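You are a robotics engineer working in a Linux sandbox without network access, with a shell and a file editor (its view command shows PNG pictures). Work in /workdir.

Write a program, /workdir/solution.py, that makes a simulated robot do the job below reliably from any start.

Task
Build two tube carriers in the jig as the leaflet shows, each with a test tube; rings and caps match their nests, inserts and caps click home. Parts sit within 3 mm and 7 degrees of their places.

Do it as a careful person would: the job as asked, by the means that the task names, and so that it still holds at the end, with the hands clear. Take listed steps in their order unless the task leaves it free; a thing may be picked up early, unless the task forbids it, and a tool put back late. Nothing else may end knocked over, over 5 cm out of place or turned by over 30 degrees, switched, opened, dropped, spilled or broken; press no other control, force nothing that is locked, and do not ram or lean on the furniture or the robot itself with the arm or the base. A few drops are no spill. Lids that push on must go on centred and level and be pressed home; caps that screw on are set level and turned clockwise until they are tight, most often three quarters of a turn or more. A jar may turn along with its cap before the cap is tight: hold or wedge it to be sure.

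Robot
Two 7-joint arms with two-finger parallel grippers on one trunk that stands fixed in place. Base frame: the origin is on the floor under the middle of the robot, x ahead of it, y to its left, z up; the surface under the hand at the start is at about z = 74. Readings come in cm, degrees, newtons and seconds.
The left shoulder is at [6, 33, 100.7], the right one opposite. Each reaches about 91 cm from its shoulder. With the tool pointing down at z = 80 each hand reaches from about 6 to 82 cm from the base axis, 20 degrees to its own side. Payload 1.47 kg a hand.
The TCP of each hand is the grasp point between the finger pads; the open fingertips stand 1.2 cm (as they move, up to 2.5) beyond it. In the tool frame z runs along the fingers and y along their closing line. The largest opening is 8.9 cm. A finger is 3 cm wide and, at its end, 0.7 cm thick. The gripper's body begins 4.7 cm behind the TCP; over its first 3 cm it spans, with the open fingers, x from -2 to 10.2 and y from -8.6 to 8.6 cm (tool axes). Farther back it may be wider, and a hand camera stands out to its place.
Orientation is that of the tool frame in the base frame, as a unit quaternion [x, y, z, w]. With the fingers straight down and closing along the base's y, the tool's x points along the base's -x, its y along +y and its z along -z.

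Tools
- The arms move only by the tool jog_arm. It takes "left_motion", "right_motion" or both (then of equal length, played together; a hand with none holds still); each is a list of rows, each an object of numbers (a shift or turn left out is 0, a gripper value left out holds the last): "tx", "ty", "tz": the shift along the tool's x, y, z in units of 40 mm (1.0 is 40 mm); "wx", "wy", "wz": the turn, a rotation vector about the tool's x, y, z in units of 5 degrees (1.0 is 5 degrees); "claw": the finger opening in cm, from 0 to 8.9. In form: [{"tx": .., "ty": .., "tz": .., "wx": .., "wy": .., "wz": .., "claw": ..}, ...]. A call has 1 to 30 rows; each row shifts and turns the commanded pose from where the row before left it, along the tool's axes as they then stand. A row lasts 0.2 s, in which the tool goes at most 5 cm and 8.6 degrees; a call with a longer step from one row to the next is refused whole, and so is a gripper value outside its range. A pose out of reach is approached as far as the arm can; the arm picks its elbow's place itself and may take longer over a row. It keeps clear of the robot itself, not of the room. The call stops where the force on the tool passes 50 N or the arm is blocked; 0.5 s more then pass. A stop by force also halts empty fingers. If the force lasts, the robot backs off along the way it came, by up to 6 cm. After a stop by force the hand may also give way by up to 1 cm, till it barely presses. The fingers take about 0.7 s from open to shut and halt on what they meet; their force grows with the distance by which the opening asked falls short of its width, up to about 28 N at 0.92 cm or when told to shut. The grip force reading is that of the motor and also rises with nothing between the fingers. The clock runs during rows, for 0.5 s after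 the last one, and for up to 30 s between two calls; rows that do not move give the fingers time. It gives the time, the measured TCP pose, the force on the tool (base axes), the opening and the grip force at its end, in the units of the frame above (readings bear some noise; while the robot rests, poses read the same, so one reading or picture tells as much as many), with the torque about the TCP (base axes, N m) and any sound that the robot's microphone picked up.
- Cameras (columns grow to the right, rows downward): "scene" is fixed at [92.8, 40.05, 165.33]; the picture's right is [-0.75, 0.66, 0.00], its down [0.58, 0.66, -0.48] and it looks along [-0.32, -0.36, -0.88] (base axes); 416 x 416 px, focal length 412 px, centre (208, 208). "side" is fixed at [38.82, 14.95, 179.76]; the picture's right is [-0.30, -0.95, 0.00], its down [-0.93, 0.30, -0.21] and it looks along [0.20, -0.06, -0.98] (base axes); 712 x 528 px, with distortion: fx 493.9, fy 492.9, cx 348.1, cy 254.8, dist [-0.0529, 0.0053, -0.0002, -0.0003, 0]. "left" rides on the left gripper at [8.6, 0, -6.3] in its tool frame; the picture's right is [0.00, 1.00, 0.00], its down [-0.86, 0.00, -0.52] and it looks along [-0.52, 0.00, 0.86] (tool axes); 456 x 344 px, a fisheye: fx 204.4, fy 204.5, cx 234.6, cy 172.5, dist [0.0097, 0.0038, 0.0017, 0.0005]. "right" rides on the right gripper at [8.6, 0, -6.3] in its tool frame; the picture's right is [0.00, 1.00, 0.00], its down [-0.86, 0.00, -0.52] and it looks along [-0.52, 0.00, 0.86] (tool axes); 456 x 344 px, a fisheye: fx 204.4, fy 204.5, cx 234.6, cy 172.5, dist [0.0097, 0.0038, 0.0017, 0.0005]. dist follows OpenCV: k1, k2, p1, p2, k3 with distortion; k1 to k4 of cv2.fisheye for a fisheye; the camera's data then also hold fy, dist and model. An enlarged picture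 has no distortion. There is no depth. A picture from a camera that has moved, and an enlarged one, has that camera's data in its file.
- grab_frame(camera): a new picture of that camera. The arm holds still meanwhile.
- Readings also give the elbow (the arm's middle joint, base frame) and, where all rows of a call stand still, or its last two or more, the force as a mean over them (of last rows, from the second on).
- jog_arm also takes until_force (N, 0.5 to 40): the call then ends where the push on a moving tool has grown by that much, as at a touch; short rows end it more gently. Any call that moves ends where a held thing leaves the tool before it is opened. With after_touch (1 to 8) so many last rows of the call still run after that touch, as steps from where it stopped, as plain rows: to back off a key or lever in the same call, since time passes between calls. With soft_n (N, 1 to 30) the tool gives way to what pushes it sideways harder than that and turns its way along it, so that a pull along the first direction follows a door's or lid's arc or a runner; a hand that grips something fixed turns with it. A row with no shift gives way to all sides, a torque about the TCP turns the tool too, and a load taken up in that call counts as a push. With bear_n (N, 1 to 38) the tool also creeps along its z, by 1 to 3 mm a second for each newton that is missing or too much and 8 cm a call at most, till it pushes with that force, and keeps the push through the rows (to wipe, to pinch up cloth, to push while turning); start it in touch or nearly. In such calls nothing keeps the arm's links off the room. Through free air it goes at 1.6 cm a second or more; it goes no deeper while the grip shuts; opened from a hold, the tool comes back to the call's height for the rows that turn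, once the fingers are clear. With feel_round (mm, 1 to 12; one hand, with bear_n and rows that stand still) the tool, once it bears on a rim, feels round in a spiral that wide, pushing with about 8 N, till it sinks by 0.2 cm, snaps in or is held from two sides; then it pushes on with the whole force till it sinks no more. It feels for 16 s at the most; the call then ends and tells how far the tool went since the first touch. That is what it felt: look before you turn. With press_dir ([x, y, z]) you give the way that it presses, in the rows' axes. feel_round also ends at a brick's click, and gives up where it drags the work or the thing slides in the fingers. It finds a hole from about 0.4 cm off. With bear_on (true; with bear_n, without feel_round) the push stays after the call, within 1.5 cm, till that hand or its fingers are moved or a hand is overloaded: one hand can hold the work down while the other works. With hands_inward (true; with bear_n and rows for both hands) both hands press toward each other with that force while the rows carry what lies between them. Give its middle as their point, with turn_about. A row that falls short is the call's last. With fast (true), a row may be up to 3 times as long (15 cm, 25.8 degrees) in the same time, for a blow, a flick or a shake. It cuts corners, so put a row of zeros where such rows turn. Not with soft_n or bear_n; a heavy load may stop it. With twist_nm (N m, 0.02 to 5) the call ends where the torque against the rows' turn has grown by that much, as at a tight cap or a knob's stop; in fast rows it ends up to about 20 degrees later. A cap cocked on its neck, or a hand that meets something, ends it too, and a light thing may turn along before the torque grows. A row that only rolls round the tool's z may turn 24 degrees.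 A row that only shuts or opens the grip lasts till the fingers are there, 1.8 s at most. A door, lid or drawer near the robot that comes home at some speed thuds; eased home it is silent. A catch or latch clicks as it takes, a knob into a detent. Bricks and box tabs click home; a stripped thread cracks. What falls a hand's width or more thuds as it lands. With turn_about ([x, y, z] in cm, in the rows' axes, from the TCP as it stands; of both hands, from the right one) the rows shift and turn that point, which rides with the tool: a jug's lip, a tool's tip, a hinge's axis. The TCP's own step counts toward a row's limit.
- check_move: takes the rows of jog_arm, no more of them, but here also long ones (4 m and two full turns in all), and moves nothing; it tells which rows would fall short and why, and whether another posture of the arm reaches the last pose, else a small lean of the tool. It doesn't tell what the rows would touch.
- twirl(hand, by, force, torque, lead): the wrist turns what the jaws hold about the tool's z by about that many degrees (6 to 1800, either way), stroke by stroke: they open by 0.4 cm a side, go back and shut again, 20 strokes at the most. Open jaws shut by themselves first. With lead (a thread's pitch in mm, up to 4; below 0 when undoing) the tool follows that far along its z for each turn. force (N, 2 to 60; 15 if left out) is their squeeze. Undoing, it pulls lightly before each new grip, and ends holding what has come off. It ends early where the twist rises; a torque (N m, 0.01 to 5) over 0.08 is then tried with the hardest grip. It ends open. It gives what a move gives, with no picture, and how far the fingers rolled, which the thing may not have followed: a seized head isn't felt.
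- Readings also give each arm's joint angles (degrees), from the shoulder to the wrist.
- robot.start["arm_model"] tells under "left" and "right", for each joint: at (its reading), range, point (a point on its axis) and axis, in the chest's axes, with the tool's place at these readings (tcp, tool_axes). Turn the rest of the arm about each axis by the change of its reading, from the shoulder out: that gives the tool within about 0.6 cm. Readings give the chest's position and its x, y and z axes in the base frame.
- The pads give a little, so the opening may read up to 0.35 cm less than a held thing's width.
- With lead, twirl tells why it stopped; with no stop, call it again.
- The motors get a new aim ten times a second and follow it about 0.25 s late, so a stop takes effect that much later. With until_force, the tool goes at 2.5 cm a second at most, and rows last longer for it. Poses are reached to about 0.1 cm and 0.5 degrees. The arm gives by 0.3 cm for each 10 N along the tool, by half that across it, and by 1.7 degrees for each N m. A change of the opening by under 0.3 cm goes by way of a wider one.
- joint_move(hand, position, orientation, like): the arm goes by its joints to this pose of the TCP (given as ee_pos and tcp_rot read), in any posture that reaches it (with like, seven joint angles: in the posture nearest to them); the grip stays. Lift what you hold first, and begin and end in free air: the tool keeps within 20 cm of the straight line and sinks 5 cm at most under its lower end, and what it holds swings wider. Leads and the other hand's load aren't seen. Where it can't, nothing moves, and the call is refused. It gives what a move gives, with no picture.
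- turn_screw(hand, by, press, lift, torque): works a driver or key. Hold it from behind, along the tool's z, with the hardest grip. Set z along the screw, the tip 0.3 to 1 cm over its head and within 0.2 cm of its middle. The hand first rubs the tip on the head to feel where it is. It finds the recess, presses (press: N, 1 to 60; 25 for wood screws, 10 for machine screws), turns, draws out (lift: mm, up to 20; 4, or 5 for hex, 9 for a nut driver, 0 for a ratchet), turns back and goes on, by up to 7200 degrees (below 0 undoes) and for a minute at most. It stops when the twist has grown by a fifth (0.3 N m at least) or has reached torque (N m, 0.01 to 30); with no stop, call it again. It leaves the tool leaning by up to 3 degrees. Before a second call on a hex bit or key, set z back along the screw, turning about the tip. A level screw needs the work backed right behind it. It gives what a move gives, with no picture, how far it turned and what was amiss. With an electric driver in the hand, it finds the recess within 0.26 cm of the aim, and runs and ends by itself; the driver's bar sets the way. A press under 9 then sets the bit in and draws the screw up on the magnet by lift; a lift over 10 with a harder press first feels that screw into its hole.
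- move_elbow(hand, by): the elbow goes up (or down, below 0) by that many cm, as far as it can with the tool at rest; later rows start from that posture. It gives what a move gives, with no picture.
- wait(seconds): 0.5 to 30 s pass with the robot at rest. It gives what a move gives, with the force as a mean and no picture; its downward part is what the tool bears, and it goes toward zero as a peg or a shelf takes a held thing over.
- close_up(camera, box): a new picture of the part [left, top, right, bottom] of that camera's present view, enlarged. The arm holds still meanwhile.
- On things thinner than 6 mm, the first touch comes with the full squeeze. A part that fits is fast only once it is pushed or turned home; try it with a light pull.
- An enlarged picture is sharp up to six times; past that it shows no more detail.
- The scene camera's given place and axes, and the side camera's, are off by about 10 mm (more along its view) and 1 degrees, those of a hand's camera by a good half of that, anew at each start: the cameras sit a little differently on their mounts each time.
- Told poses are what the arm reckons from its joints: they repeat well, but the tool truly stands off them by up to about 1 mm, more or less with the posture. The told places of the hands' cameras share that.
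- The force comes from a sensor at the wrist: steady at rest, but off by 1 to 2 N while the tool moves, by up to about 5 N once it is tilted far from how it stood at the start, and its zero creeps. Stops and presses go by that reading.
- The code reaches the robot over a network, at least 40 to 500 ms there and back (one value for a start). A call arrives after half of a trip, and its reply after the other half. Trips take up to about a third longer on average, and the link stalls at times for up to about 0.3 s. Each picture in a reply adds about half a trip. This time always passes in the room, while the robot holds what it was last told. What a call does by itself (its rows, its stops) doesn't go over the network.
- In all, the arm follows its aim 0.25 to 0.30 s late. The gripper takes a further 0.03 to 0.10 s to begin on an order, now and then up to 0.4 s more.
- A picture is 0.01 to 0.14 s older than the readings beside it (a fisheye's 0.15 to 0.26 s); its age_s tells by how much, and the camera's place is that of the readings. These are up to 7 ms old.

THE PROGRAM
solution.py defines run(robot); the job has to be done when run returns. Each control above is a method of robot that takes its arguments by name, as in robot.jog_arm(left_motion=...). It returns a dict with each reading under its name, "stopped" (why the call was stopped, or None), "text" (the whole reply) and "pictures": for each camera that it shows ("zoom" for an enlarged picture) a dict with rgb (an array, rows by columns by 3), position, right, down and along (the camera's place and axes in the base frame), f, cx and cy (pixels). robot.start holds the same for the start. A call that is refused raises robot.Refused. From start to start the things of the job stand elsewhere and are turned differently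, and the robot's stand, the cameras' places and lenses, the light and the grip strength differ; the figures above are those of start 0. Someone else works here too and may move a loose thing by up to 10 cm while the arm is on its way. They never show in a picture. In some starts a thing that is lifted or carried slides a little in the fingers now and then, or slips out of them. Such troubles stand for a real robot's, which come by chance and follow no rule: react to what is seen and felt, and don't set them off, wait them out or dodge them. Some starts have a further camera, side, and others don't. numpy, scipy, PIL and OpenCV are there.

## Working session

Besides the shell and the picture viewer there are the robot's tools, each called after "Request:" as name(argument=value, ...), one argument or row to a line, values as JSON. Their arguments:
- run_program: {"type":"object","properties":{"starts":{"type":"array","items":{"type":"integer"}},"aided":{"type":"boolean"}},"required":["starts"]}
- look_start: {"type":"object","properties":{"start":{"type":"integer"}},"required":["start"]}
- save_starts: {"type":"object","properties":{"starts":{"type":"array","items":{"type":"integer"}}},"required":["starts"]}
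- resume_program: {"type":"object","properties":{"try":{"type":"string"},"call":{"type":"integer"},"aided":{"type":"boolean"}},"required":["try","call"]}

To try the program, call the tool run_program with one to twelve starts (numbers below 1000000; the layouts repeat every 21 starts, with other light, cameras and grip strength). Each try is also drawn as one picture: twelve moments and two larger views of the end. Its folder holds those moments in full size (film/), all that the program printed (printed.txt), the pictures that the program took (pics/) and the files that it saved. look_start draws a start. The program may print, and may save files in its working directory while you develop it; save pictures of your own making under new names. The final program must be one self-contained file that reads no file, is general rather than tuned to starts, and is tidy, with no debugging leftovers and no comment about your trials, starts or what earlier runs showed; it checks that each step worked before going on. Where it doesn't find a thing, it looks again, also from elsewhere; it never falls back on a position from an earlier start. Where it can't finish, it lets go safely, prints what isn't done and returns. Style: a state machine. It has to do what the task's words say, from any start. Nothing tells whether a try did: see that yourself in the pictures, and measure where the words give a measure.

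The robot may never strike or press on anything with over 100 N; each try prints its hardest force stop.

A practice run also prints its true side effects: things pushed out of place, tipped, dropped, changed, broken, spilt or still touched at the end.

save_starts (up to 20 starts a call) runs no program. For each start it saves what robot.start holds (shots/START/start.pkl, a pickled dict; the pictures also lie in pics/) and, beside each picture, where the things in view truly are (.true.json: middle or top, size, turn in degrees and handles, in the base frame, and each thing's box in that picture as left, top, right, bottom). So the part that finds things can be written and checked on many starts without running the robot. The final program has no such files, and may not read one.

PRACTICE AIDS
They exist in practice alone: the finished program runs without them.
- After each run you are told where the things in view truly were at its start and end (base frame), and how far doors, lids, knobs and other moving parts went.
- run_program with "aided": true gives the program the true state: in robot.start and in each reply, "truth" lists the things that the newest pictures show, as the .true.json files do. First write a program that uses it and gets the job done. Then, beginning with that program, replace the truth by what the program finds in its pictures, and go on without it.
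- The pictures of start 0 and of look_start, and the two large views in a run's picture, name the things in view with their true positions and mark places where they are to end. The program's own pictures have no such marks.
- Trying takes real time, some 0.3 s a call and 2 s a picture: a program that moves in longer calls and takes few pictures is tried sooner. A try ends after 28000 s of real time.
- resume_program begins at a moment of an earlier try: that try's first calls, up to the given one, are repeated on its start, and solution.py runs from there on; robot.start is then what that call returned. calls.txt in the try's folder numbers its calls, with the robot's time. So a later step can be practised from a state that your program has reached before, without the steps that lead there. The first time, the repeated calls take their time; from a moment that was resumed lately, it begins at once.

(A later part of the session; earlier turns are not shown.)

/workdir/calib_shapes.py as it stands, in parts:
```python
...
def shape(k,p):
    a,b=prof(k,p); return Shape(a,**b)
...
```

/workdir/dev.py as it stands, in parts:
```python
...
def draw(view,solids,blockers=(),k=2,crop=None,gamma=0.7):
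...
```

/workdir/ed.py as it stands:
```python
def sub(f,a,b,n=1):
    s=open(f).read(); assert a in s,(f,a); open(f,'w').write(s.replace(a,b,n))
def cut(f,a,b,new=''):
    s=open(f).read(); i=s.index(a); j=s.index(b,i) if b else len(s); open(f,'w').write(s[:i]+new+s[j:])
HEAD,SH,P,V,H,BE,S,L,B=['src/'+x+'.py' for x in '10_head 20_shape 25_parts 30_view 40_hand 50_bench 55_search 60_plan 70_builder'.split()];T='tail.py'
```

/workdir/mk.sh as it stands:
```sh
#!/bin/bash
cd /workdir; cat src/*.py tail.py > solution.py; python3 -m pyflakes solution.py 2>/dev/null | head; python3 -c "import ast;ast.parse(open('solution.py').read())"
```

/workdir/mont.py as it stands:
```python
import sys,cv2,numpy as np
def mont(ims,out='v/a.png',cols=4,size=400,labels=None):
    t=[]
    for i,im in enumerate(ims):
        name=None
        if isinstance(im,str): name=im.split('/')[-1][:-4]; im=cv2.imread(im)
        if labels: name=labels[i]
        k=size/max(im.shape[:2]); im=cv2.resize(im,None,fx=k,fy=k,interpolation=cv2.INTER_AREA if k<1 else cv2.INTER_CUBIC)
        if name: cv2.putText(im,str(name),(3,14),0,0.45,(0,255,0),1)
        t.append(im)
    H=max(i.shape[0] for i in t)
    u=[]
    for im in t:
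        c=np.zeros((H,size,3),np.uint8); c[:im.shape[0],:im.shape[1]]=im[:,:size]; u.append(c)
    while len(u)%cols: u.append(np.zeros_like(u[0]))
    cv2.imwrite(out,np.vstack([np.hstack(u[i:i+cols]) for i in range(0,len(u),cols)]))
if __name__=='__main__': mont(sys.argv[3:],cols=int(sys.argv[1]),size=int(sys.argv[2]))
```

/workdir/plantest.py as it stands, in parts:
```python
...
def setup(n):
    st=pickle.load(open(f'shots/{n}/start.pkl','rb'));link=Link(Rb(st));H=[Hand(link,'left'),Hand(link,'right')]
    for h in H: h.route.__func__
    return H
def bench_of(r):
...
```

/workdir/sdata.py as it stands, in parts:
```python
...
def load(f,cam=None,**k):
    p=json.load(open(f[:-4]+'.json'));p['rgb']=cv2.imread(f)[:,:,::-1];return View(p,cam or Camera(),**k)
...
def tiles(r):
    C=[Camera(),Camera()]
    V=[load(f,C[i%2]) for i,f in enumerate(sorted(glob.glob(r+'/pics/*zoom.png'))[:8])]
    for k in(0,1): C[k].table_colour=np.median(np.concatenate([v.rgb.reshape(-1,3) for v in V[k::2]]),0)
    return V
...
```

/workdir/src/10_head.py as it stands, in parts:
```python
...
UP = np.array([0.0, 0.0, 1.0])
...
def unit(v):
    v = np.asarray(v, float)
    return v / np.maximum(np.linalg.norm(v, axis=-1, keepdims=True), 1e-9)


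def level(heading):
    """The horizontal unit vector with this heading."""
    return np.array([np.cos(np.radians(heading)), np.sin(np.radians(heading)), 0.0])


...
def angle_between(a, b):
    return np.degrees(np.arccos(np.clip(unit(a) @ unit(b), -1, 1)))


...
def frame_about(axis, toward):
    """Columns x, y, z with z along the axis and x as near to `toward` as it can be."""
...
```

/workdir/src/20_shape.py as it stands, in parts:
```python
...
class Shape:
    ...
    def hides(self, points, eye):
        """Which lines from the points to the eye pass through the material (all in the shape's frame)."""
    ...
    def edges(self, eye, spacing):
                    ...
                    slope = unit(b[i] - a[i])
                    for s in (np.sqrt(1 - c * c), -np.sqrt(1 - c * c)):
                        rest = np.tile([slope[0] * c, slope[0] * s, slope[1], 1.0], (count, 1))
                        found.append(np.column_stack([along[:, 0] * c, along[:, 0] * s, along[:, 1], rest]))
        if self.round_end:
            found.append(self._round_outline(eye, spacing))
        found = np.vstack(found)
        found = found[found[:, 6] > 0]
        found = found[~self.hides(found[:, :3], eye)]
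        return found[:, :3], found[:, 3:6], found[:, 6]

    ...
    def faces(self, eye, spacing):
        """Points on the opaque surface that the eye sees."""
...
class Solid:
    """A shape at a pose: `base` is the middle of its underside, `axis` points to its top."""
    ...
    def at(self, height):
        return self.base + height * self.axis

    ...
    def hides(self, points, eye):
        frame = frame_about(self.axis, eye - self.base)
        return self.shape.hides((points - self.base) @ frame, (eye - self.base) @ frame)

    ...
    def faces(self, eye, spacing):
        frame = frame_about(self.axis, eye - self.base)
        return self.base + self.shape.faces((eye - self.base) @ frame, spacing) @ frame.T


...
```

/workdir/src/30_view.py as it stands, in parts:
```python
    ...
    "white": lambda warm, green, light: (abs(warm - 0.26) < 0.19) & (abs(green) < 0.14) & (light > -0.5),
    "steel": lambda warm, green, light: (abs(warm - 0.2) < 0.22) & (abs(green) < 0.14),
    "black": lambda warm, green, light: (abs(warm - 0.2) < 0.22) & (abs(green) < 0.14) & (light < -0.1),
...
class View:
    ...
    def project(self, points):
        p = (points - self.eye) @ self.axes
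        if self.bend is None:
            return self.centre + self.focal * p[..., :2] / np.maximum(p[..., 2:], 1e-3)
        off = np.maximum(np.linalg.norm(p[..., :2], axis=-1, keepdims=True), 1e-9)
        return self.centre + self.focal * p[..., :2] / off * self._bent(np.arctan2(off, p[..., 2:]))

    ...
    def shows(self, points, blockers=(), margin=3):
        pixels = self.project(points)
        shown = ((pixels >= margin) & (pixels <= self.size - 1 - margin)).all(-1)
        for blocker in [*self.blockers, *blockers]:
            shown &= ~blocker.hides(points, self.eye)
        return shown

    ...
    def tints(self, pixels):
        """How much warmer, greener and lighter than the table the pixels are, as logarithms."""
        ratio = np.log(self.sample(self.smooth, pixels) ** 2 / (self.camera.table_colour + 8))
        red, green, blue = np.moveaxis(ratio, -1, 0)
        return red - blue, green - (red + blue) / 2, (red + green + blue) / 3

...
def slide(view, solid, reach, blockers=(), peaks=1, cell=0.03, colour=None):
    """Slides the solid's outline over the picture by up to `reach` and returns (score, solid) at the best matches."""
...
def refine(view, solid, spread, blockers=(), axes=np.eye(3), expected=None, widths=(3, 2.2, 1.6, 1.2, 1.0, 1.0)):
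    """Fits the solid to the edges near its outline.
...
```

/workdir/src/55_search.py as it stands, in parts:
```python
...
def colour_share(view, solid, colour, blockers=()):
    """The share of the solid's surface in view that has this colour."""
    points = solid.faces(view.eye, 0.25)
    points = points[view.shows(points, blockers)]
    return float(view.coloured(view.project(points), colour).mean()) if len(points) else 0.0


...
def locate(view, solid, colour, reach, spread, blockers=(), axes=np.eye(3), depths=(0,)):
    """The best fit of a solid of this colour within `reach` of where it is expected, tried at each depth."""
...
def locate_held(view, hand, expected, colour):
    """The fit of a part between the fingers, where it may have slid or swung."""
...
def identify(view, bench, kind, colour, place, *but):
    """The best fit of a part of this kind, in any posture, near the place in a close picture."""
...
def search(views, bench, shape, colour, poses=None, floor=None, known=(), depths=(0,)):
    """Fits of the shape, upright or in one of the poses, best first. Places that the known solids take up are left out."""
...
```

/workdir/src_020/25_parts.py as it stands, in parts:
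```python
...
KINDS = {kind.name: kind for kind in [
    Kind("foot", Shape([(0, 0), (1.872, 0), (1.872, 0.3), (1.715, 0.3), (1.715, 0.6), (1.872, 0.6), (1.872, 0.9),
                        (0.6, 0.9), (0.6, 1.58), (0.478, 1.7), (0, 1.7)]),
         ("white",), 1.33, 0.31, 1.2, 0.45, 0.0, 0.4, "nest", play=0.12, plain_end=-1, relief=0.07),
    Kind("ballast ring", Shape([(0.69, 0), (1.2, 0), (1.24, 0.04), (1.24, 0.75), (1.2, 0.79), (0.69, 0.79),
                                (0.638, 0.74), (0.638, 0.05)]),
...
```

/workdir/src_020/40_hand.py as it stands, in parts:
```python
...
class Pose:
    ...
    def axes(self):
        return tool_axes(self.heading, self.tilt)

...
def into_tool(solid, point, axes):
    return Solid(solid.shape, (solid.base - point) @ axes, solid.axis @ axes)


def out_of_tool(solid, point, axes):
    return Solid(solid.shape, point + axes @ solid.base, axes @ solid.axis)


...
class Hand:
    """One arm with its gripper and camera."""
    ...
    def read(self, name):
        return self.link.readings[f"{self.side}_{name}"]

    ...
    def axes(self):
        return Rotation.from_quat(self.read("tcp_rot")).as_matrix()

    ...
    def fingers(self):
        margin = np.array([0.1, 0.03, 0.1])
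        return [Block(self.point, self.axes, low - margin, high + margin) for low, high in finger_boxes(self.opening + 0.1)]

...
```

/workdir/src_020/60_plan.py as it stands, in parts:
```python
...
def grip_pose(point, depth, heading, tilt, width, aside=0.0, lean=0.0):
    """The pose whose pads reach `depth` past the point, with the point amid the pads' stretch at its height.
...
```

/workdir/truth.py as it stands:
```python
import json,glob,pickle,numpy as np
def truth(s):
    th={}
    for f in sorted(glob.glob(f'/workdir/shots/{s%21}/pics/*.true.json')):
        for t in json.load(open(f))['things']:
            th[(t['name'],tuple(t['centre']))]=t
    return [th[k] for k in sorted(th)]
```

```bash
cd /workdir; r=runs/021_start11; python3 mont.py 5 340 $r/o047*.jpg $r/o048*.jpg $r/o049*.jpg $r/o050*.jpg $r/o051*.jpg $r/o057*.jpg $r/o058*.jpg $r/o065*.jpg $r/o066*.jpg $r/o067*.jpg; grep -n "o047" -B1 -A14 $r/log.txt | cut -c1-200; grep "o064" -B1 -A18 $r/log.txt | cut -c1-230
```

```text
206-CHOOSE>INSPECT t648 cpu0 j3 18 white tube yellow right w1.3 cost 4.2 at [90.3,-30.2,74.0] ax [-0.0,-0.0,1.0] tw -0 tilt -42 op 1.5 put tw 0 tilt -42 nest True 
207:  IDENT o047 tube at [90.3,-30.2,77.7] -> q0.82 [89.9,-30.2,78.0] [0.14,0.01,0.99] TRUE [90.1,-30.2,77.8] tilt 0 yaw 151.0
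208-INSPECT>CHOOSE t651 cpu11 j3 8 o048 q0.31 v1.0 d[0.11,0.03,0.01] a0.0 
209-CHOOSE>INSPECT t651 cpu1 j3 8 white tube yellow right w1.3 cost 5.1 at [89.3,-30.3,74.3] ax [0.1,0.0,1.0] tw 0 tilt -42 op 1.5 put tw -0 tilt -50 nest True 
210-INSPECT>GRASP t665 cpu0 j3 8 o049 q0.82 v1.0 d[0.11,-0.04,-0.0] a1.0 
211-   flip tube q0.52 [None, None] TRUE [90.1,-30.2,77.8] tilt 0 yaw 151.0
212-     {'until_force': 6} err [-0.07,-0.01,-0.01] F [0.3,0.1,0.3] w 2.76  
213-     {} err [-0.06,-0.02,0.03] F [0.4,-0.1,0.6] w 1.25  
214-GRASP>CARRY t670 cpu0 j3 7  
215-CARRY>ALIGN t676 cpu1 j3 -6  
216-ALIGN>CARRY t676 cpu0 j3 -6 o050 q0.74 v1.0 d[0.21,0.05,-0.09] a2.0 | q0.74 v0.9 d[0.04,-0.11,0.01] a0.1 
217-CARRY>ALIGN t678 cpu0 j3 -31  
218-ALIGN>CARRY t678 cpu2 j3 -31 o051 q0.44 v0.8 d[0.37,0.05,0.22] a1.1 
219-CARRY>SET_DOWN t684 cpu0 j3 -28  
220-     {'until_force': 3} err [-36.62,35.59,-0.18] F [0.3,0.0,0.4] w 1.2 TOUCH10 
221-     {} err [-36.62,35.59,-0.19] F [0.2,-0.3,0.2] w 2.21  
     posture right [114.0,20.0,-138.0,126.0,14.0,70.0,-12.0] [14.0,-17.0,-30.0,126.0,-9.0,69.0,8.0] [13.0,-16.0,-29.0,126.0,-8.0,68.0,8.0]
INSPECT>GRASP t864 cpu1 j3 -2 o064 q0.96 v1.0 d[0.22,0.03,-0.03] a0.2 
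   flip tube q0.58 [None, None] TRUE [54.1,1.9,74.6] tilt 90 yaw -123.0
     {'until_force': 6} err [-0.0,-0.09,-0.08] F [-0.3,-0.1,0.4] w 2.81  
     {} err [0.02,-0.08,-0.08] F [-0.6,-0.0,0.5] w 1.2  
GRASP>CARRY t869 cpu0 j3 -3  
CARRY>ALIGN t878 cpu1 j3 -35  
ALIGN>CARRY t878 cpu3 j3 -35 o065 q0.72 v1.0 d[-1.83,0.07,0.41] a16.9 | q0.55 v0.5 d[0.08,-0.08,0.0] a0.1 
CARRY>ALIGN t883 cpu0 j3 -35  
ALIGN>SEAT t883 cpu3 j3 -35 o066 q0.54 v1.0 d[0.03,0.05,0.07] a0.6 | q0.75 v1.0 d[0.1,-0.11,0.02] a0.1 
     {'until_force': 10} rel [0.1,-0.22,3.6] F [0.0,0.3,0.2] w 1.17  
     {'until_force': 7} rel [0.09,-0.07,2.85] F [0.2,0.4,0.3] w 1.17 TOUCH9 
     {'bear_n': 10, 'feel_round': 3} rel [-0.01,-0.06,-2.89] F [0.3,-0.3,1.6] w 1.17 stopped in row 3 (right hand): it sank and bears again, or is held from two sides; the commanded pose is now the measured one {'the right tool we
     {'until_force': 7} rel [-0.03,-0.05,-2.9] F [1.7,0.1,5.0] w 1.17  
     {} rel [0.01,-0.05,-2.92] F [0.2,0.5,0.1] w 2.29  
SEAT>CHECK t905 cpu0 j3 -26  
CHECK>LOOK_ROUND t905 cpu0 j3 -26 o067 q0.00 v0.0 d[0.0,0.0,0.0] a0.0 
LOOK_ROUND>SEARCH t912 cpu0 j3 -11  
   search white 0 [(0.4, '[68.9,8.6,79.4]', '[0.0,-0.0,1.0]'), (0.35, '[67.4,8.8,79.4]', '[0.0,-0.0,1.0]'), (0.35, '[67.6,8.8,79.4]', '[-0.0,-0.0,1.0]')]
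   search white 1 [(0.39, '[69.0,8.6,79.5]', '[-0.0,-0.0,-1.0]'), (0.39, '[67.5,8.9,79.5]', '[-0.0,0.0,-1.0]'), (0.3, '[66.6,8.6,79.5]', '[0.0,-0.0,-1.0]')]
```

View /workdir/v/a.png

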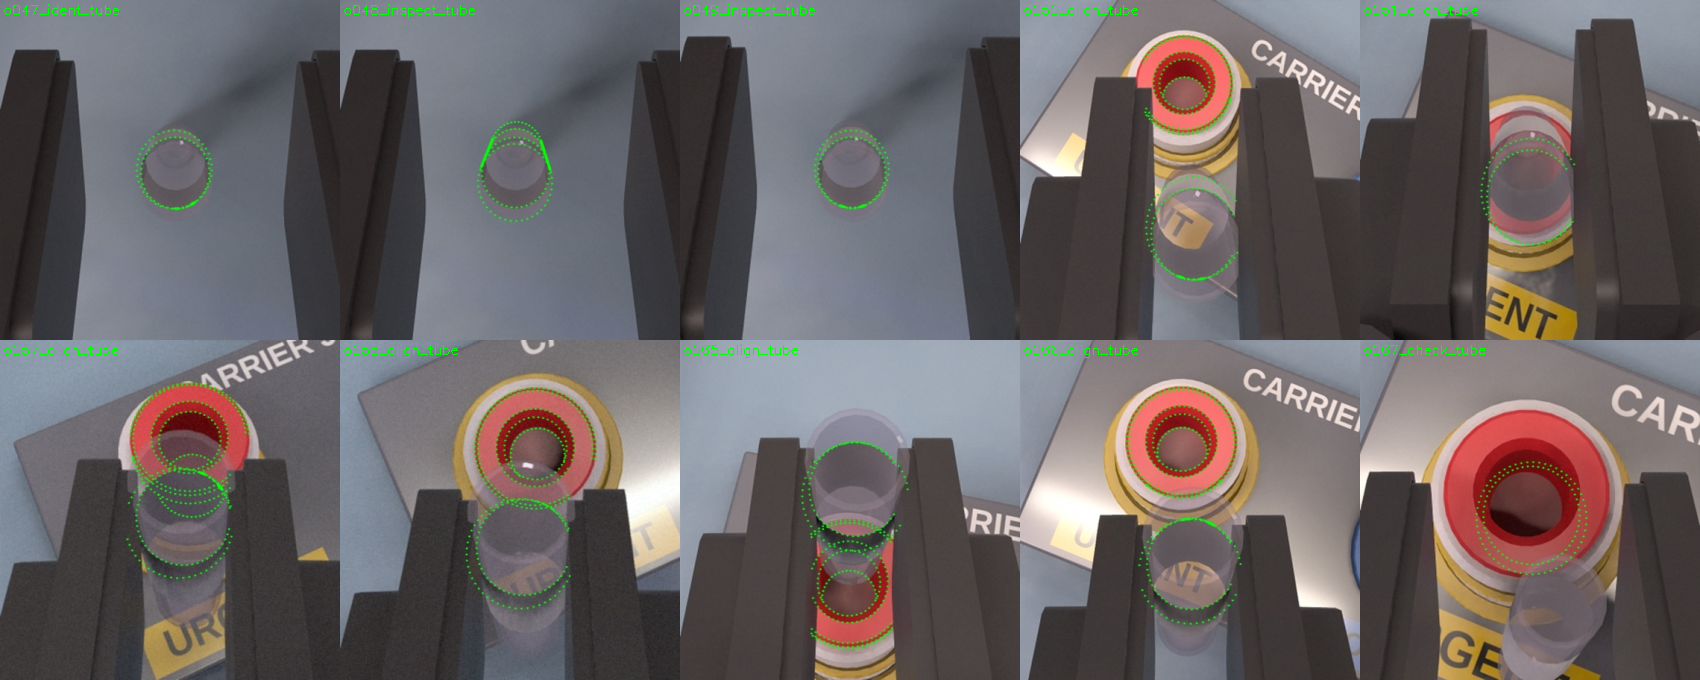

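```bash
cd /workdir; cat sdata.py dev.py; ls runs/021_start11/pics | sed -n '1,6p'; ls runs/021_start11/pics | wc -l; grep -n close_up runs/021_start11/calls.txt | sed -n '60,62p'; cat runs/021_start11/pics/$(ls runs/021_start11/pics | grep json | sed -n 70p)
```

```text
from dev import *
from truth import truth
NAME={'ballast ring':'ballast ring','carrier body':'body','carrier foot':'foot','carrier insert':'insert','empty test tube':'tube','marker ring':'marker ring','test tube cap':'cap'}
def load(f,cam=None,**k):
    p=json.load(open(f[:-4]+'.json'));p['rgb']=cv2.imread(f)[:,:,::-1];return View(p,cam or Camera(),**k)
RUNS=sorted(glob.glob('runs/007_*')+glob.glob('runs/008_*'))
def tiles(r):
    C=[Camera(),Camera()]
    V=[load(f,C[i%2]) for i,f in enumerate(sorted(glob.glob(r+'/pics/*zoom.png'))[:8])]
    for k in(0,1): C[k].table_colour=np.median(np.concatenate([v.rgb.reshape(-1,3) for v in V[k::2]]),0)
    return V
def parts(r): return [(NAME[t['name']],np.array([*t['centre'][:2],max(t['foot_top_z'][0],74)]),t['tilt']) for t in truth(int(r.split('start')[1])) if t['name'] in NAME]
RUNS2=sorted(glob.glob('runs/009_*'))
def calibrated(r):
    V=tiles(r);C,N=pickle.load(open(r+'/cal.pkl','rb'))
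    for i,v in enumerate(V): v.camera.mount=C[i%2][0];v.correct(v.camera.mount)
    b=Bench();b.nests=[Nest(c,Solid(NEST,p)) for c,p in N];b.chart(V);return V,b
import re
def cams(r):
    l=[x for x in open(r+'/log.txt') if x.startswith('CALIBRATE>SEARCH')][0];a=[np.array(eval(x)) for x in re.findall(r'\[[^\]]*\]',l)]
    V=tiles(r);C=[V[0].camera,V[1].camera]
    for k in(0,1): C[k].mount=np.r_[a[2*k],np.radians(a[2*k+1])]
    for v in V: v.correct(v.camera.mount)
    b=Bench();b.nests=[Nest(c,Solid(NEST,p)) for c,p in zip(('yellow','blue'),a[4:])];b.chart(V);b.holders=find_holders(V,b)
    return V,b
import glob,pickle,json,os,time
exec(''.join(open(f).read() for f in sorted(glob.glob('/workdir/src/*.py'))))
from mont import mont
def draw(view,solids,blockers=(),k=2,crop=None,gamma=0.7):
    im=((view.rgb[:,:,::-1]/255.)**gamma*255).astype(np.uint8); im=cv2.resize(im,None,fx=k,fy=k,interpolation=cv2.INTER_CUBIC)
    al=[]
    for s in solids:
        p,n,w,_=outline(view,s,[b for b in blockers if b is not s],7/k*2)
        for q,ww in zip((view.project(p)+.5)*k-.5,w):
            cv2.circle(im,tuple(int(x) for x in np.round(q*16)),14,(0,255,0) if ww>.45 else (255,255,0),-1,cv2.LINE_AA,4); al.append(q)
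    if crop and al:
        al=np.array(al);c=(al.min(0)+al.max(0))/2;h=(al.max(0)-al.min(0)).max()/2*crop
        x0,y0=np.maximum(c-h,0).astype(int);x1,y1=(c+h).astype(int);im=im[y0:y1,x0:x1]
    return im
000_left.json
000_left.png
000_right.json
000_right.png
000_scene.json
000_scene.png
296
222:222 602.6 s close_up
227:227 611.6 s close_up
233:233 622.8 s close_up
{"position": [91.76, -30.26, 97.52], "right": [0.0369, -0.9994, 0.0012], "down": [-0.981, -0.0364, -0.191], "along": [0.191, 0.0058, -0.9816], "f": 1164.8, "cx": 238.0, "cy": -122.9, "age_s": 0.209}
```

```bash
cd /workdir; python3 - <<'EOF'
from ed import *
sub(SH,'''        found = found[~self.hides(found[:, :3], eye)]
        return found[:, :3], found[:, 3:6], found[:, 6]''','''        hidden = self.hides(found[:, :3], eye)
        if self.clear:       # a label is thin, so its rims show from within too
            hidden &= self.hides(found[:, :3] * [0.88, 0.88, 1], eye)
        return found[~hidden, :3], found[~hidden, 3:6], found[~hidden, 6]''')
EOF
cat > ht.py <<'EOF'
from plantest import *
H0=setup(0)[0]
class FH:
    def __init__(s,v,op):
        s.axes=v.told_axes@H0.lens_mount[1].T;s.point=v.told_eye-s.axes@H0.lens_mount[0];s.opening=op
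    pose=Hand.pose;fingers=Hand.fingers
RAW={}
def raw_of(r,jpg):
    im=cv2.imread(jpg,0);t=cv2.resize(im,(40,40),interpolation=cv2.INTER_AREA).astype(float)
    if r not in RAW: RAW[r]={f:(lambda x:(x.shape,cv2.resize((255*(x/255)**.8),(40,40),interpolation=cv2.INTER_AREA)))(cv2.imread(f,0)) for f in glob.glob(r+'/pics/*zoom.png')}
    return min((abs(t-x).mean(),f) for f,(sh,x) in RAW[r].items() if sh==im.shape)[1]
CM={}
def held_case(r,o,op=1.2):
    L=open(r+'/log.txt').read().split('\n');i=[k for k,l in enumerate(L) if f' {o} ' in l and l[:1].isupper()][0]
    ch=[l for l in L[:i] if l.startswith('CHOOSE>INSPECT')][-1];side=int(' right ' in ch)
    if r not in CM:
        l=[x for x in L if x.startswith('CALIBRATE>SEARCH')][0];a=[np.array(eval(x)) for x in re.findall(r'\[[^\]]*\]',l)];V=tiles(r);CM[r]=[V[0].camera,V[1].camera]
        for k in(0,1): CM[r][k].mount=np.r_[a[2*k],np.radians(a[2*k+1])]
    v=load(raw_of(r,glob.glob(f'{r}/{o}_*.jpg')[0]),CM[r][side]);h=FH(v,op);v.blockers=h.fingers();return v,h,ch,L[i]
if __name__=='__main__':
    r='runs/021_start11';k=KINDS['tube'];os.system('rm -f v/h_*')
    v,h,_,_=held_case(r,'o048',2.76);s=Solid(k.shape,np.array([90.3,-30.2,74]));f=locate(v,s,'white',1.1,[.3,.3,.02,0,0,0]);print(f.quality,f.solid.middle);cv2.imwrite('v/h_048.png',draw(v,[f.solid],(),1))
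    b=bench_of(r);b.loose=[];f=identify(v,b,k,'white',s.middle);print(f.quality,f.solid.middle,f.solid.axis);cv2.imwrite('v/h_048b.png',draw(v,[f.solid],(),1))
    for o,tg,lying in(('o050',-42,0),('o051',-42,0),('o057',32,1),('o058',32,1),('o065',32,1),('o066',32,1)):
        v,h,ch,_=held_case(r,o);s=Solid(k.shape,np.zeros(3),level(180) if lying else UP)
        g=grip_pose(s.at(6.7),.52,0,tg,1.27) if lying else grip_pose(s.at(6.75),.7,0,tg,1.27)
        e=out_of_tool(into_tool(s,g.point,g.axes),h.point,h.axes);f=locate_held(v,h,e,'white')
        print(o,round(h.pose.tilt),f'q{f.quality:.2f}',np.round((f.solid.base-e.base)@frame_about(UP,level(h.pose.heading)),2),round(angle_between(e.axis,f.solid.axis),1));cv2.imwrite(f'v/h_{o}.png',draw(v,[f.solid],(),1))
EOF
python3 ht.py; python3 mont.py 4 420 v/h_*
```

```text
0.31314862885915695 [ 90.18140847 -30.21944861  77.762498  ]
0.7023199174163789 [ 89.92111813 -30.14151196  78.04132508] [ 0.13144531 -0.03216654  0.99080142]
o050 -50 q0.80 [ 0.24 -0.08 -0.07] 0.5
o051 -53 q0.41 [-2.88 -0.27  0.39] 31.2
o057 -57 q0.51 [-1.93  0.01 -0.12] 19.0
o058 -39 q0.41 [ 2.73 -0.12  1.2 ] 34.4
o065 -58 q0.62 [-1.66  0.02  0.39] 17.1
o066 -41 q0.38 [ 3.86 -0.02  0.62] 41.4
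```

View /workdir/v/a.png

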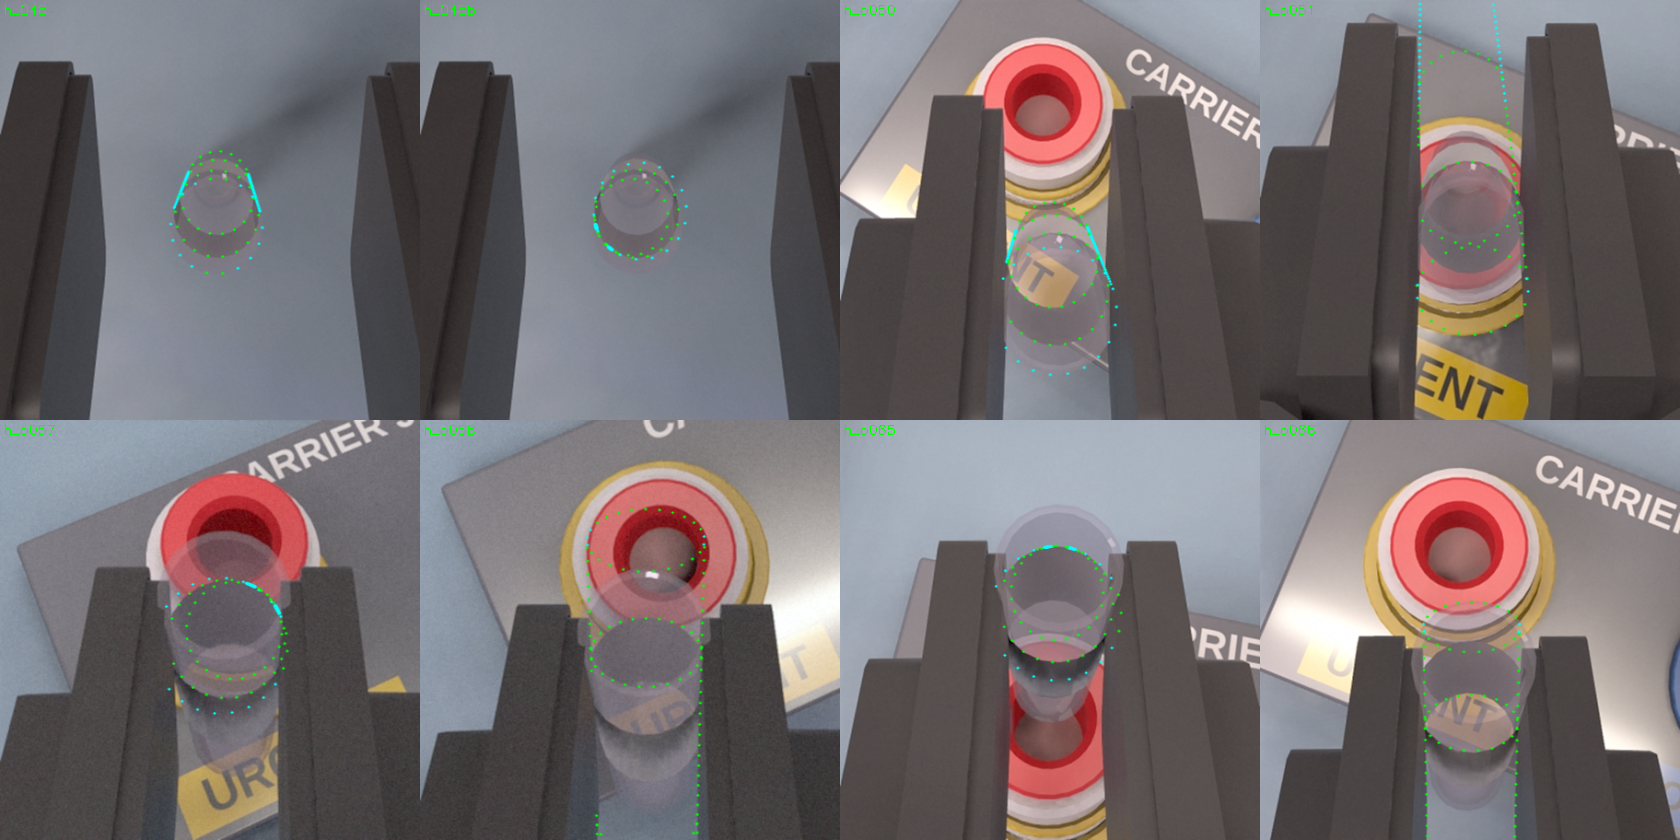

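```bash
cd /workdir; cat > ht2.py <<'EOF'
from ht import *
r='runs/021_start11';k=KINDS['tube'];os.system('rm -f v/h_*')
def show(o,v,e,sp,ax=np.eye(3)):
    f=max((refine(v,g,sp,axes=ax) for _,g in slide(v,e,.35,(),2)),key=lambda f:f.quality);s=f.solid;P=s.faces(v.eye,.25);P=P[v.shows(P)]
    print(o,f'raw {f.quality:.2f} col {colour_share(v,s,"white"):.2f} n{len(P)}',np.round(np.percentile(v.tints(v.project(P)),[20,50,80],axis=1).T,2).tolist(),np.round(s.base-e.base,2),round(angle_between(e.axis,s.axis),1))
    cv2.imwrite(f'v/h_{o}.png',draw(v,[s],(),2,1.6))
v,h,_,_=held_case(r,'o048',2.76);show('048',v,Solid(k.shape,np.array([90.2,-30.2,74])),[.3,.3,.02,0,0,0])
for o,tg,lying in(('o050',-42,0),('o051',-42,0),('o057',32,1),('o058',32,1),('o065',32,1),('o066',32,1)):
    v,h,ch,_=held_case(r,o);s=Solid(k.shape,np.zeros(3),level(180) if lying else UP)
    g=grip_pose(s.at(6.7),.52,0,tg,1.27) if lying else grip_pose(s.at(6.75),.7,0,tg,1.27)
    e=out_of_tool(into_tool(s,g.point,g.axes),h.point,h.axes);show(o,v,e,[0.12, 0.15, 0.08, 0.5, 2, 0.5],h.axes)
EOF
python3 ht2.py; python3 mont.py 4 420 v/h_*
```

```text
048 raw 0.71 col 0.31 n42 [[0.15, 0.2, 0.2], [-0.06, -0.06, -0.06], [-0.57, -0.53, -0.49]] [-0.02 -0.02  0.01] 0.0
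o050 raw 0.80 col 0.85 n40 [[0.22, 0.22, 0.23], [-0.07, -0.07, -0.06], [-0.49, -0.45, -0.4]] [-0.25 -0.06 -0.07] 0.5
o051 raw 0.78 col 0.30 n40 [[0.22, 0.22, 0.23], [-0.07, -0.06, -0.06], [-0.55, -0.52, -0.48]] [-0.24 -0.01 -0.09] 0.4
o057 raw 0.65 col 0.09 n35 [[0.22, 0.23, 0.24], [-0.1, -0.08, -0.07], [-0.71, -0.68, -0.61]] [ 0.07  0.05 -0.09] 1.3
o058 raw 0.60 col 0.34 n35 [[0.23, 0.25, 0.27], [-0.08, -0.07, -0.07], [-0.55, -0.52, -0.48]] [ 0.02  0.07 -0.06] 1.2
o065 raw 0.80 col 0.26 n38 [[0.21, 0.22, 0.22], [-0.08, -0.08, -0.07], [-0.61, -0.55, -0.47]] [-0.04  0.09  0.27] 1.2
o066 raw 0.74 col 0.24 n37 [[0.23, 0.24, 0.25], [-0.08, -0.07, -0.07], [-0.55, -0.52, -0.47]] [0.01 0.08 0.22] 1.0
```

View /workdir/v/a.png

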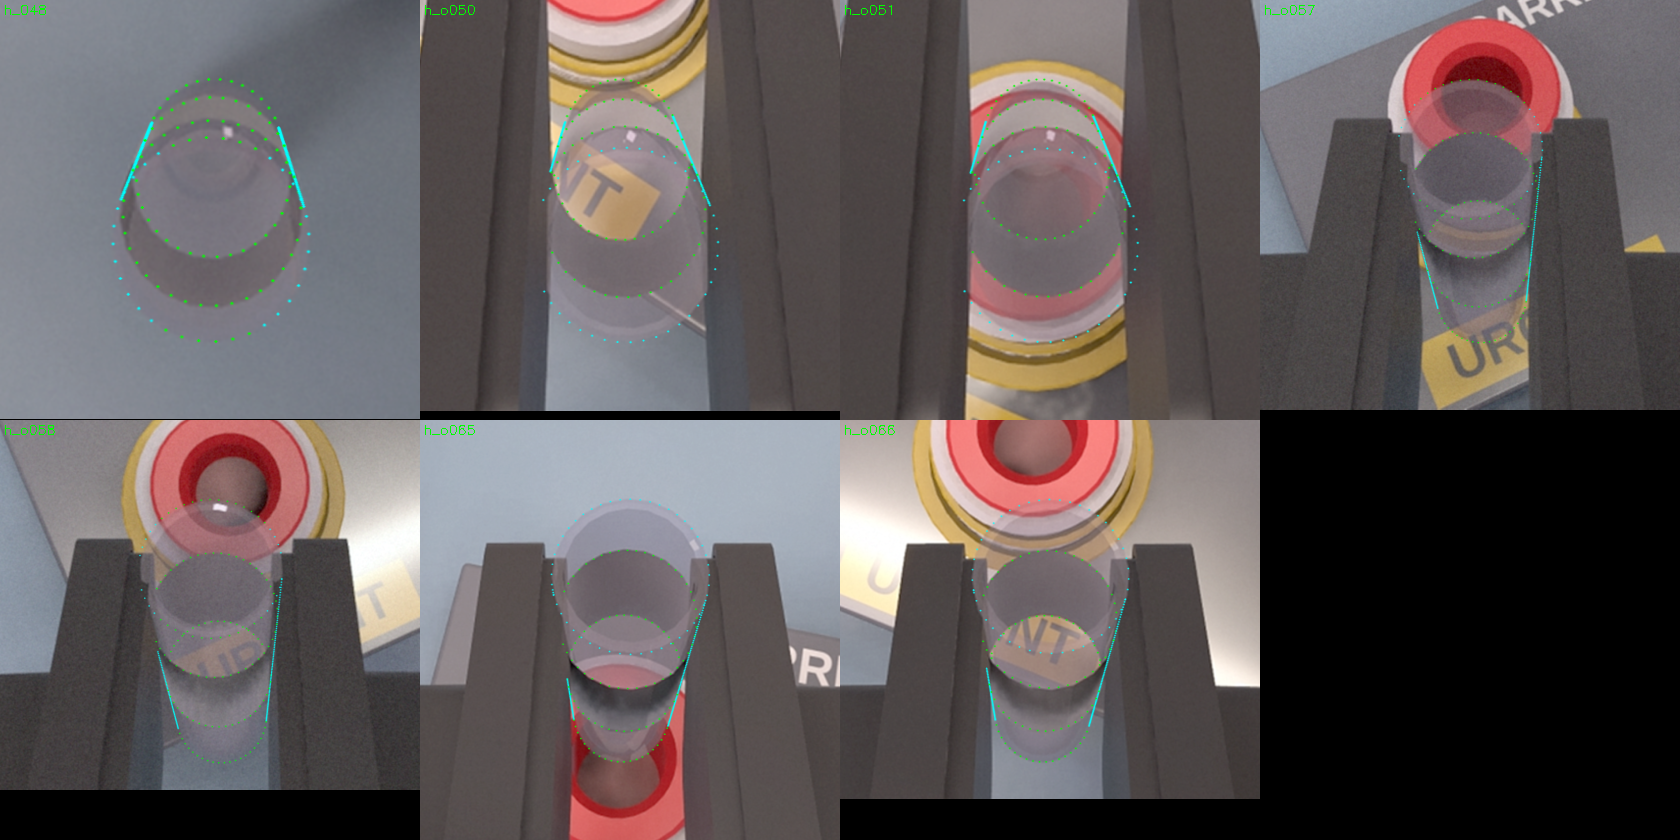

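```bash
cd /workdir; python3 - <<'EOF'
from ed import *
sub(V,'''    "steel": lambda''','''    "shaded white": lambda warm, green, light: (abs(warm - 0.26) < 0.19) & (abs(green) < 0.14) & (light > -0.95),
    "steel": lambda''')
sub(S,'''    points = solid.faces(view.eye, 0.25)
    points = points[view.shows(points, blockers)]
''','''    if solid.shape.clear and abs(solid.axis @ unit(view.eye - solid.middle)) > 0.9:
        colour = "shaded white"       # the label is seen from within
    points = solid.faces(view.eye, 0.25)
    points = points[view.shows(points, blockers)]
''')
EOF
./mk.sh; python3 ht.py; r=runs/021_start11; python3 - <<'EOF'
import pickle,glob
for f in sorted(glob.glob('runs/021_start11/o*.pkl'))[::3]:
    d=pickle.load(open(f,'rb'));print(f[-8:-4],[(t['centre'],t['tilt']) for t in d['truth'] if t['name']=='carrier foot' and abs(t['centre'][1]-6)<1])
EOF
sed -n 12,50p $r/log.txt | grep -v flip | cut -c1-170;  python3 mont.py 4 420 $r/o004*.jpg $r/o005*.jpg $r/o007*.jpg $r/o009*.jpg
```

```text
0.7081976683430165 [ 90.18140847 -30.21944861  77.762498  ]
0.8372939922040831 [ 90.21119932 -30.20781539  78.07330118] [0. 0. 1.]
o050 -50 q0.80 [ 0.24 -0.08 -0.07] 0.5
o051 -53 q0.78 [ 0.23 -0.08 -0.09] 0.4
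o057 -57 q0.71 [-0.04 -0.07 -0.09] 1.3
o058 -39 q0.66 [ 0.01 -0.07 -0.06] 1.2
o065 -58 q0.80 [ 0.02 -0.09  0.27] 1.2
o066 -41 q0.74 [-0.04 -0.07  0.22] 1.0
o001 []
o047 [([67.6, 6.1, 76.5], 0)]
o060 [([67.6, 6.1, 76.5], 0)]
o074 [([67.5, 6.0, 76.7], 6)]
o081 [([67.5, 6.0, 76.7], 6)]
o089 [([67.5, 6.0, 76.7], 6)]
o095 [([67.5, 6.0, 76.7], 6)]
o101 [([67.5, 6.0, 76.7], 6)]
o109 [([67.5, 6.0, 76.7], 6)]
     {'until_force': 6} err [0.03,-0.0,-0.03] F [-0.2,-0.0,0.4] w 2.73  
     {} err [0.03,0.01,-0.05] F [0.0,0.0,0.2] w 1.17  
GRASP>CARRY t153 cpu0 j3 -8  
CARRY>ALIGN t155 cpu0 j3 -5  
ALIGN>SEAT t155 cpu3 j3 -5 o004 q0.51 v0.7 d[-0.04,0.04,0.05] a0.6 | q0.76 v1.0 d[0.11,0.01,-0.01] a0.1 
     {'until_force': 10} rel [0.17,-0.01,0.83] F [0.0,-0.1,0.2] w 1.17  
     {'until_force': 7} rel [0.09,0.04,0.21] F [0.5,0.2,0.1] w 1.17 TOUCH7 
     {'bear_n': 10, 'feel_round': 3} rel [0.29,0.08,-0.0] F [0.0,-0.3,0.4] w 1.17 stopped in row 3 (left hand): it sank and bears again, or is held from two sides; the co
     {'until_force': 7} rel [0.29,0.08,-0.0] F [0.4,-0.1,0.7] w 1.17 TOUCH5 
     {} rel [0.29,0.07,-0.0] F [0.1,-0.3,0.2] w 2.16  
SEAT>CHECK t176 cpu0 j3 -4  
CHECK>CHOOSE t176 cpu0 j3 -4 o005 q0.76 v1.0 d[0.3,0.05,-0.04] a0.5 
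CHOOSE>INSPECT t176 cpu1 j3 -4 white foot blue left w1.2 cost 1.7 at [78.2,51.5,74.0] ax [-0.0,-0.0,1.0] tw -0 tilt -8 op 1.5 put tw 10 tilt -8 nest True 
INSPECT>GRASP t182 cpu0 j3 -12 o006 q0.70 v1.0 d[0.14,0.13,0.03] a0.0 
     {'until_force': 6} err [0.01,0.03,0.04] F [0.0,0.0,0.1] w 2.68  
     {} err [-0.0,0.04,0.04] F [-0.1,-0.2,0.1] w 1.2  
GRASP>CARRY t187 cpu0 j3 -12  
CARRY>ALIGN t193 cpu0 j3 -4  
ALIGN>CARRY t193 cpu2 j3 -4 o007 q0.26 v0.5 d[0.02,0.04,0.07] a0.6 
CARRY>SET_DOWN t199 cpu0 j3 -1  
     {'until_force': 3} err [-36.08,-45.47,0.03] F [0.5,0.2,0.6] w 1.2 TOUCH11 
     {} err [-36.08,-45.47,0.03] F [0.2,-0.2,0.0] w 2.16  
SET_DOWN>CHOOSE t205 cpu0 j3 -1  
CHOOSE>INSPECT t205 cpu2 j3 -1 white foot blue right w1.2 cost 0.9 at [42.0,5.9,74.0] ax [0.0,0.0,1.0] tw 0 tilt 0 op 1.5 put tw 0 tilt -0 nest True 
INSPECT>GRASP t215 cpu1 j3 30 o008 q0.66 v1.0 d[0.07,0.13,0.03] a0.0 
     {'until_force': 6} err [-0.01,-0.01,-0.03] F [0.1,0.5,0.4] w 2.65  
     {} err [-0.02,-0.01,0.05] F [0.2,0.2,1.0] w 1.2  
GRASP>CARRY t221 cpu0 j3 28  
CARRY>ALIGN t225 cpu0 j3 20  
ALIGN>SEAT t225 cpu3 j3 20 o009 q0.62 v0.7 d[-0.07,0.09,0.19] a0.2 | q0.78 v1.0 d[0.06,-0.03,0.02] a0.1 
     {'until_force': 10} rel [0.0,0.03,0.77] F [-0.2,0.1,0.0] w 1.2  
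     {'until_force': 7} rel [0.05,0.03,0.08] F [0.2,0.2,0.8] w 1.2 TOUCH8 
     {} rel [0.05,0.03,0.08] F [-0.0,0.4,0.0] w 2.16  
SEAT>CHECK t237 cpu0 j3 19  
CHECK>CHOOSE t237 cpu0 j3 19 o010 q0.81 v1.0 d[0.05,0.02,0.08] a0.2 
CHOOSE>INSPECT t237 cpu4 j3 19 steel ballast ring blue right w2.5 cost 2.4 at [76.9,-3.0,74.0] ax [-0.0,-0.0,1.0] tw -0 tilt -16 op 1.5 put tw 0 tilt -16 nest True 
```

View /workdir/v/a.png

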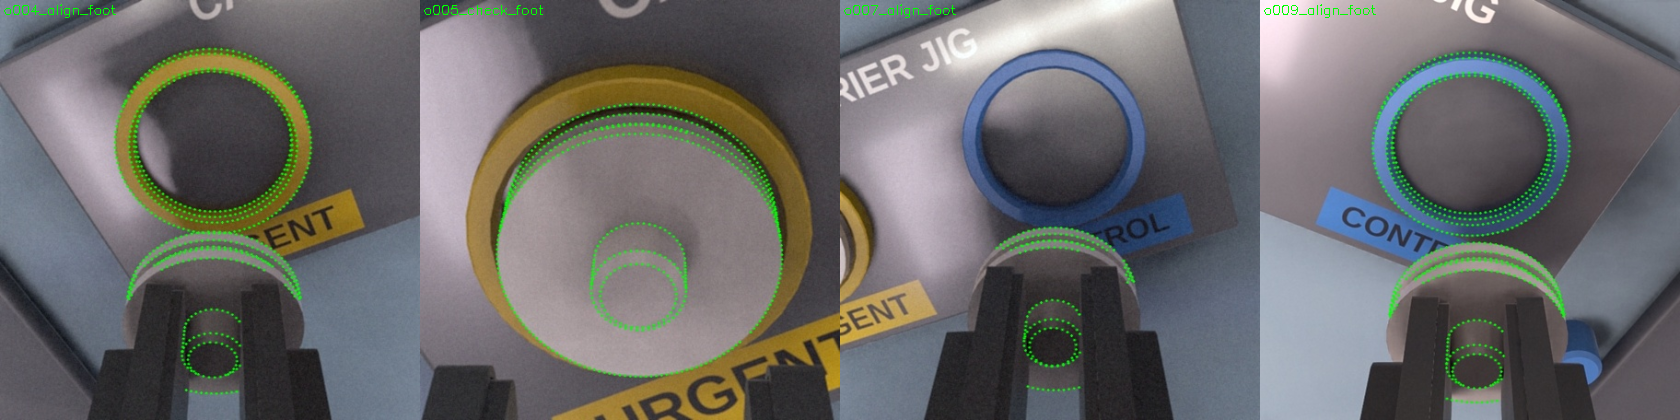

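```bash
cd /workdir; cat > fr.py <<'EOF'
import sys,glob,re,collections
N=collections.Counter();G=collections.defaultdict(list)
for r in sorted(sum((glob.glob(f'runs/{a}_*') for a in sys.argv[1:]),[])):
    L=open(r+'/log.txt').read().split('\n');kind='';al=''
    for i,l in enumerate(L):
        if l.startswith('CHOOSE>INSPECT'): kind=l.split()[6];tilt=re.search(r'put tw \S+ tilt (\S+)',l)[1]
        if l.startswith('ALIGN>SEAT'): N[kind]+=1;al=re.findall(r'd(\[[^\]]*\])',l)
        rel=lambda x:(re.search(r'rel (\S+)',x) or [0,''])[1]
        if "'until_force': 7" in l and "'until_force': 10" in L[i-2]+L[i-1] and rel(l): G[kind].append(eval(rel(l))[2])
        if 'feel_round' in l:
            print(r[5:],kind,'t',tilt,'held',al[0],rel(L[i-1]),'>',rel(l),'>',rel(L[i+1]),'F',re.search(r'F (\S+)',l)[1],'ended' if 'stopped in' in l else 'ran out',(re.search(r"first touch': (\[[^\]]*\])",l) or [0,''])[1])
print(N)
import numpy as np
for k,g in G.items(): print(k,np.percentile(g,[0,5,25,50,75,90,95,100]).round(2))
EOF
python3 fr.py 018 019 020 021
```

```text
018_start48 foot t -0 held [-0.11,0.05,0.14] [0.16,0.04,0.25] > [0.39,0.07,0.1] > [0.28,0.05,0.05] F [0.5,0.4,0.2] ended [-0.35, 0.12, 0.08]
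018_start57 foot t -0 held [-0.06,-0.09,0.09] [-0.02,-0.11,0.27] > [0.13,-0.07,0.03] > [0.13,-0.07,0.03] F [-0.6,-0.4,0.4] ended [-0.22, 0.14, -0.22]
019_start0 foot t -0 held [-0.09,0.01,0.08] [-0.16,-0.08,0.22] > [-0.01,0.01,0.06] > [-0.03,-0.02,0.04] F [0.3,0.3,-0.1] ended [-0.27, 0.08, 0.02]
019_start0 cap t -8 held [0.08,-0.05,0.19] [-0.04,-0.02,0.83] > [0.15,-0.26,-0.07] > [-0.07,-0.3,-0.14] F [0.4,-0.3,1.5] ended [-0.36, 0.09, -0.86]
019_start1 cap t 0 held [-0.01,-0.06,-0.02] [-0.44,-0.15,0.98] > [-0.7,-0.1,0.9] > [-0.85,-0.05,0.91] F [0.4,-0.0,7.4] ran out [0.2, -0.14, 0.0]
019_start10 ballast t -0 held [0.0,0.11,0.05] [-0.09,0.1,0.53] > [-0.06,0.2,0.04] > [-0.1,0.16,0.04] F [1.1,-0.0,0.9] ended [0.05, -0.13, -0.45]
019_start14 foot t 0 held [-0.01,0.05,0.09] [0.0,0.08,0.18] > [-0.08,0.02,0.01] > [-0.07,0.03,-0.0] F [1.5,-0.4,0.5] ended [0.06, 0.07, -0.17]
019_start2 tube t -58 held [0.05,-0.05,0.05] [-0.02,0.27,2.5] > [-0.31,0.18,-3.09] > [-0.33,0.18,-3.11] F [-0.4,-0.9,0.9] ended [0.09, 0.22, -0.89]
019_start5 cap t -8 held [0.05,0.05,-0.05] [-0.04,0.15,0.95] > [-0.31,0.11,-0.03] > [-0.36,0.11,-0.06] F [-0.2,0.6,0.7] ended [0.09, 0.09, 0.01]
020_start20 foot t 0 held [-0.03,0.04,0.09] [-0.11,0.06,0.24] > [0.13,0.08,0.1] > [0.0,0.07,0.07] F [0.7,-0.4,1.3] ended [-0.25, 0.2, 0.09]
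020_start23 foot t 0 held [-0.01,-0.05,0.1] [-0.01,-0.1,0.23] > [0.15,0.03,0.06] > [0.15,0.03,0.06] F [-0.2,-0.5,0.4] ended [-0.3, 0.04, 0.02]
020_start23 foot t -0 held [-0.01,-0.05,0.06] [0.01,-0.12,0.28] > [0.07,-0.1,-0.03] > [0.07,-0.1,-0.03] F [1.8,0.4,1.5] ended [0.01, 0.0, -0.27]
020_start27 foot t -0 held [0.02,0.08,0.03] [0.03,0.21,0.12] > [0.1,0.2,0.07] > [0.1,0.2,0.06] F [-0.5,-0.6,1.2] ended [-0.18, 0.07, -0.02]
020_start30 foot t -0 held [0.02,-0.03,0.14] [0.04,0.03,0.19] > [0.09,0.06,-0.01] > [0.08,0.06,-0.01] F [-0.0,0.6,1.1] ended [-0.16, -0.08, -0.22]
020_start38 foot t 0 held [-0.07,-0.01,0.1] [-0.13,-0.01,0.21] > [0.04,0.06,0.03] > [0.02,0.07,0.02] F [0.0,0.0,0.1] ended [-0.31, 0.05, -0.05]
021_start11 foot t 0 held [-0.04,0.04,0.05] [0.09,0.04,0.21] > [0.29,0.08,-0.0] > [0.29,0.08,-0.0] F [0.0,-0.3,0.4] ended [-0.3, 0.05, -0.01]
021_start11 tube t -58 held [0.03,0.05,0.07] [0.09,-0.07,2.85] > [-0.01,-0.06,-2.89] > [-0.03,-0.05,-2.9] F [0.3,-0.3,1.6] ended [0.07, -0.13, -0.7]
021_start5 foot t -0 held [-0.09,0.04,0.1] [-0.01,0.18,0.26] > [0.08,0.26,0.06] > [0.07,0.26,0.03] F [0.7,1.0,0.4] ended [-0.22, 0.04, 0.03]
021_start5 marker t 0 held [0.16,-0.03,0.13] [-0.07,-0.02,3.34] > [0.11,-0.05,2.75] > [-0.02,-0.06,2.66] F [0.3,0.3,0.6] ended [-0.16, -0.05, -0.56]
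021_start7 body t -59 held [-0.27,0.08,0.18] [-0.12,-0.05,0.88] > [-0.17,-0.16,0.11] > [-0.16,-0.16,0.11] F [2.7,2.5,8.1] ran out [-0.07, 0.18, -0.07]
021_start9 foot t -0 held [-0.11,0.03,0.16] [0.0,0.08,0.28] > [0.33,0.3,0.06] > [0.34,0.3,0.05] F [5.3,5.2,9.2] ran out [-0.31, 0.07, 0.02]
Counter({'foot': 79, 'ballast': 71, 'body': 67, 'marker': 63, 'insert': 59, 'tube': 57, 'cap': 48})
foot [-0.05 -0.    0.03  0.04  0.07  0.22  0.25  0.28]
ballast [-0.1  -0.02  0.01  0.03  0.05  0.06  0.07  0.53]
body [0.03 0.05 0.08 0.09 0.12 0.14 0.15 0.88]
marker [-0.13 -0.01  0.03  0.04  0.06  0.09  0.1   3.34]
insert [0.03 0.05 0.06 0.08 0.1  0.12 0.13 0.14]
tube [-0.71 -0.06 -0.01  0.01  0.03  0.08  0.14  2.85]
cap [-0.09 -0.07 -0.02  0.01  0.04  0.08  0.76  0.98]
```

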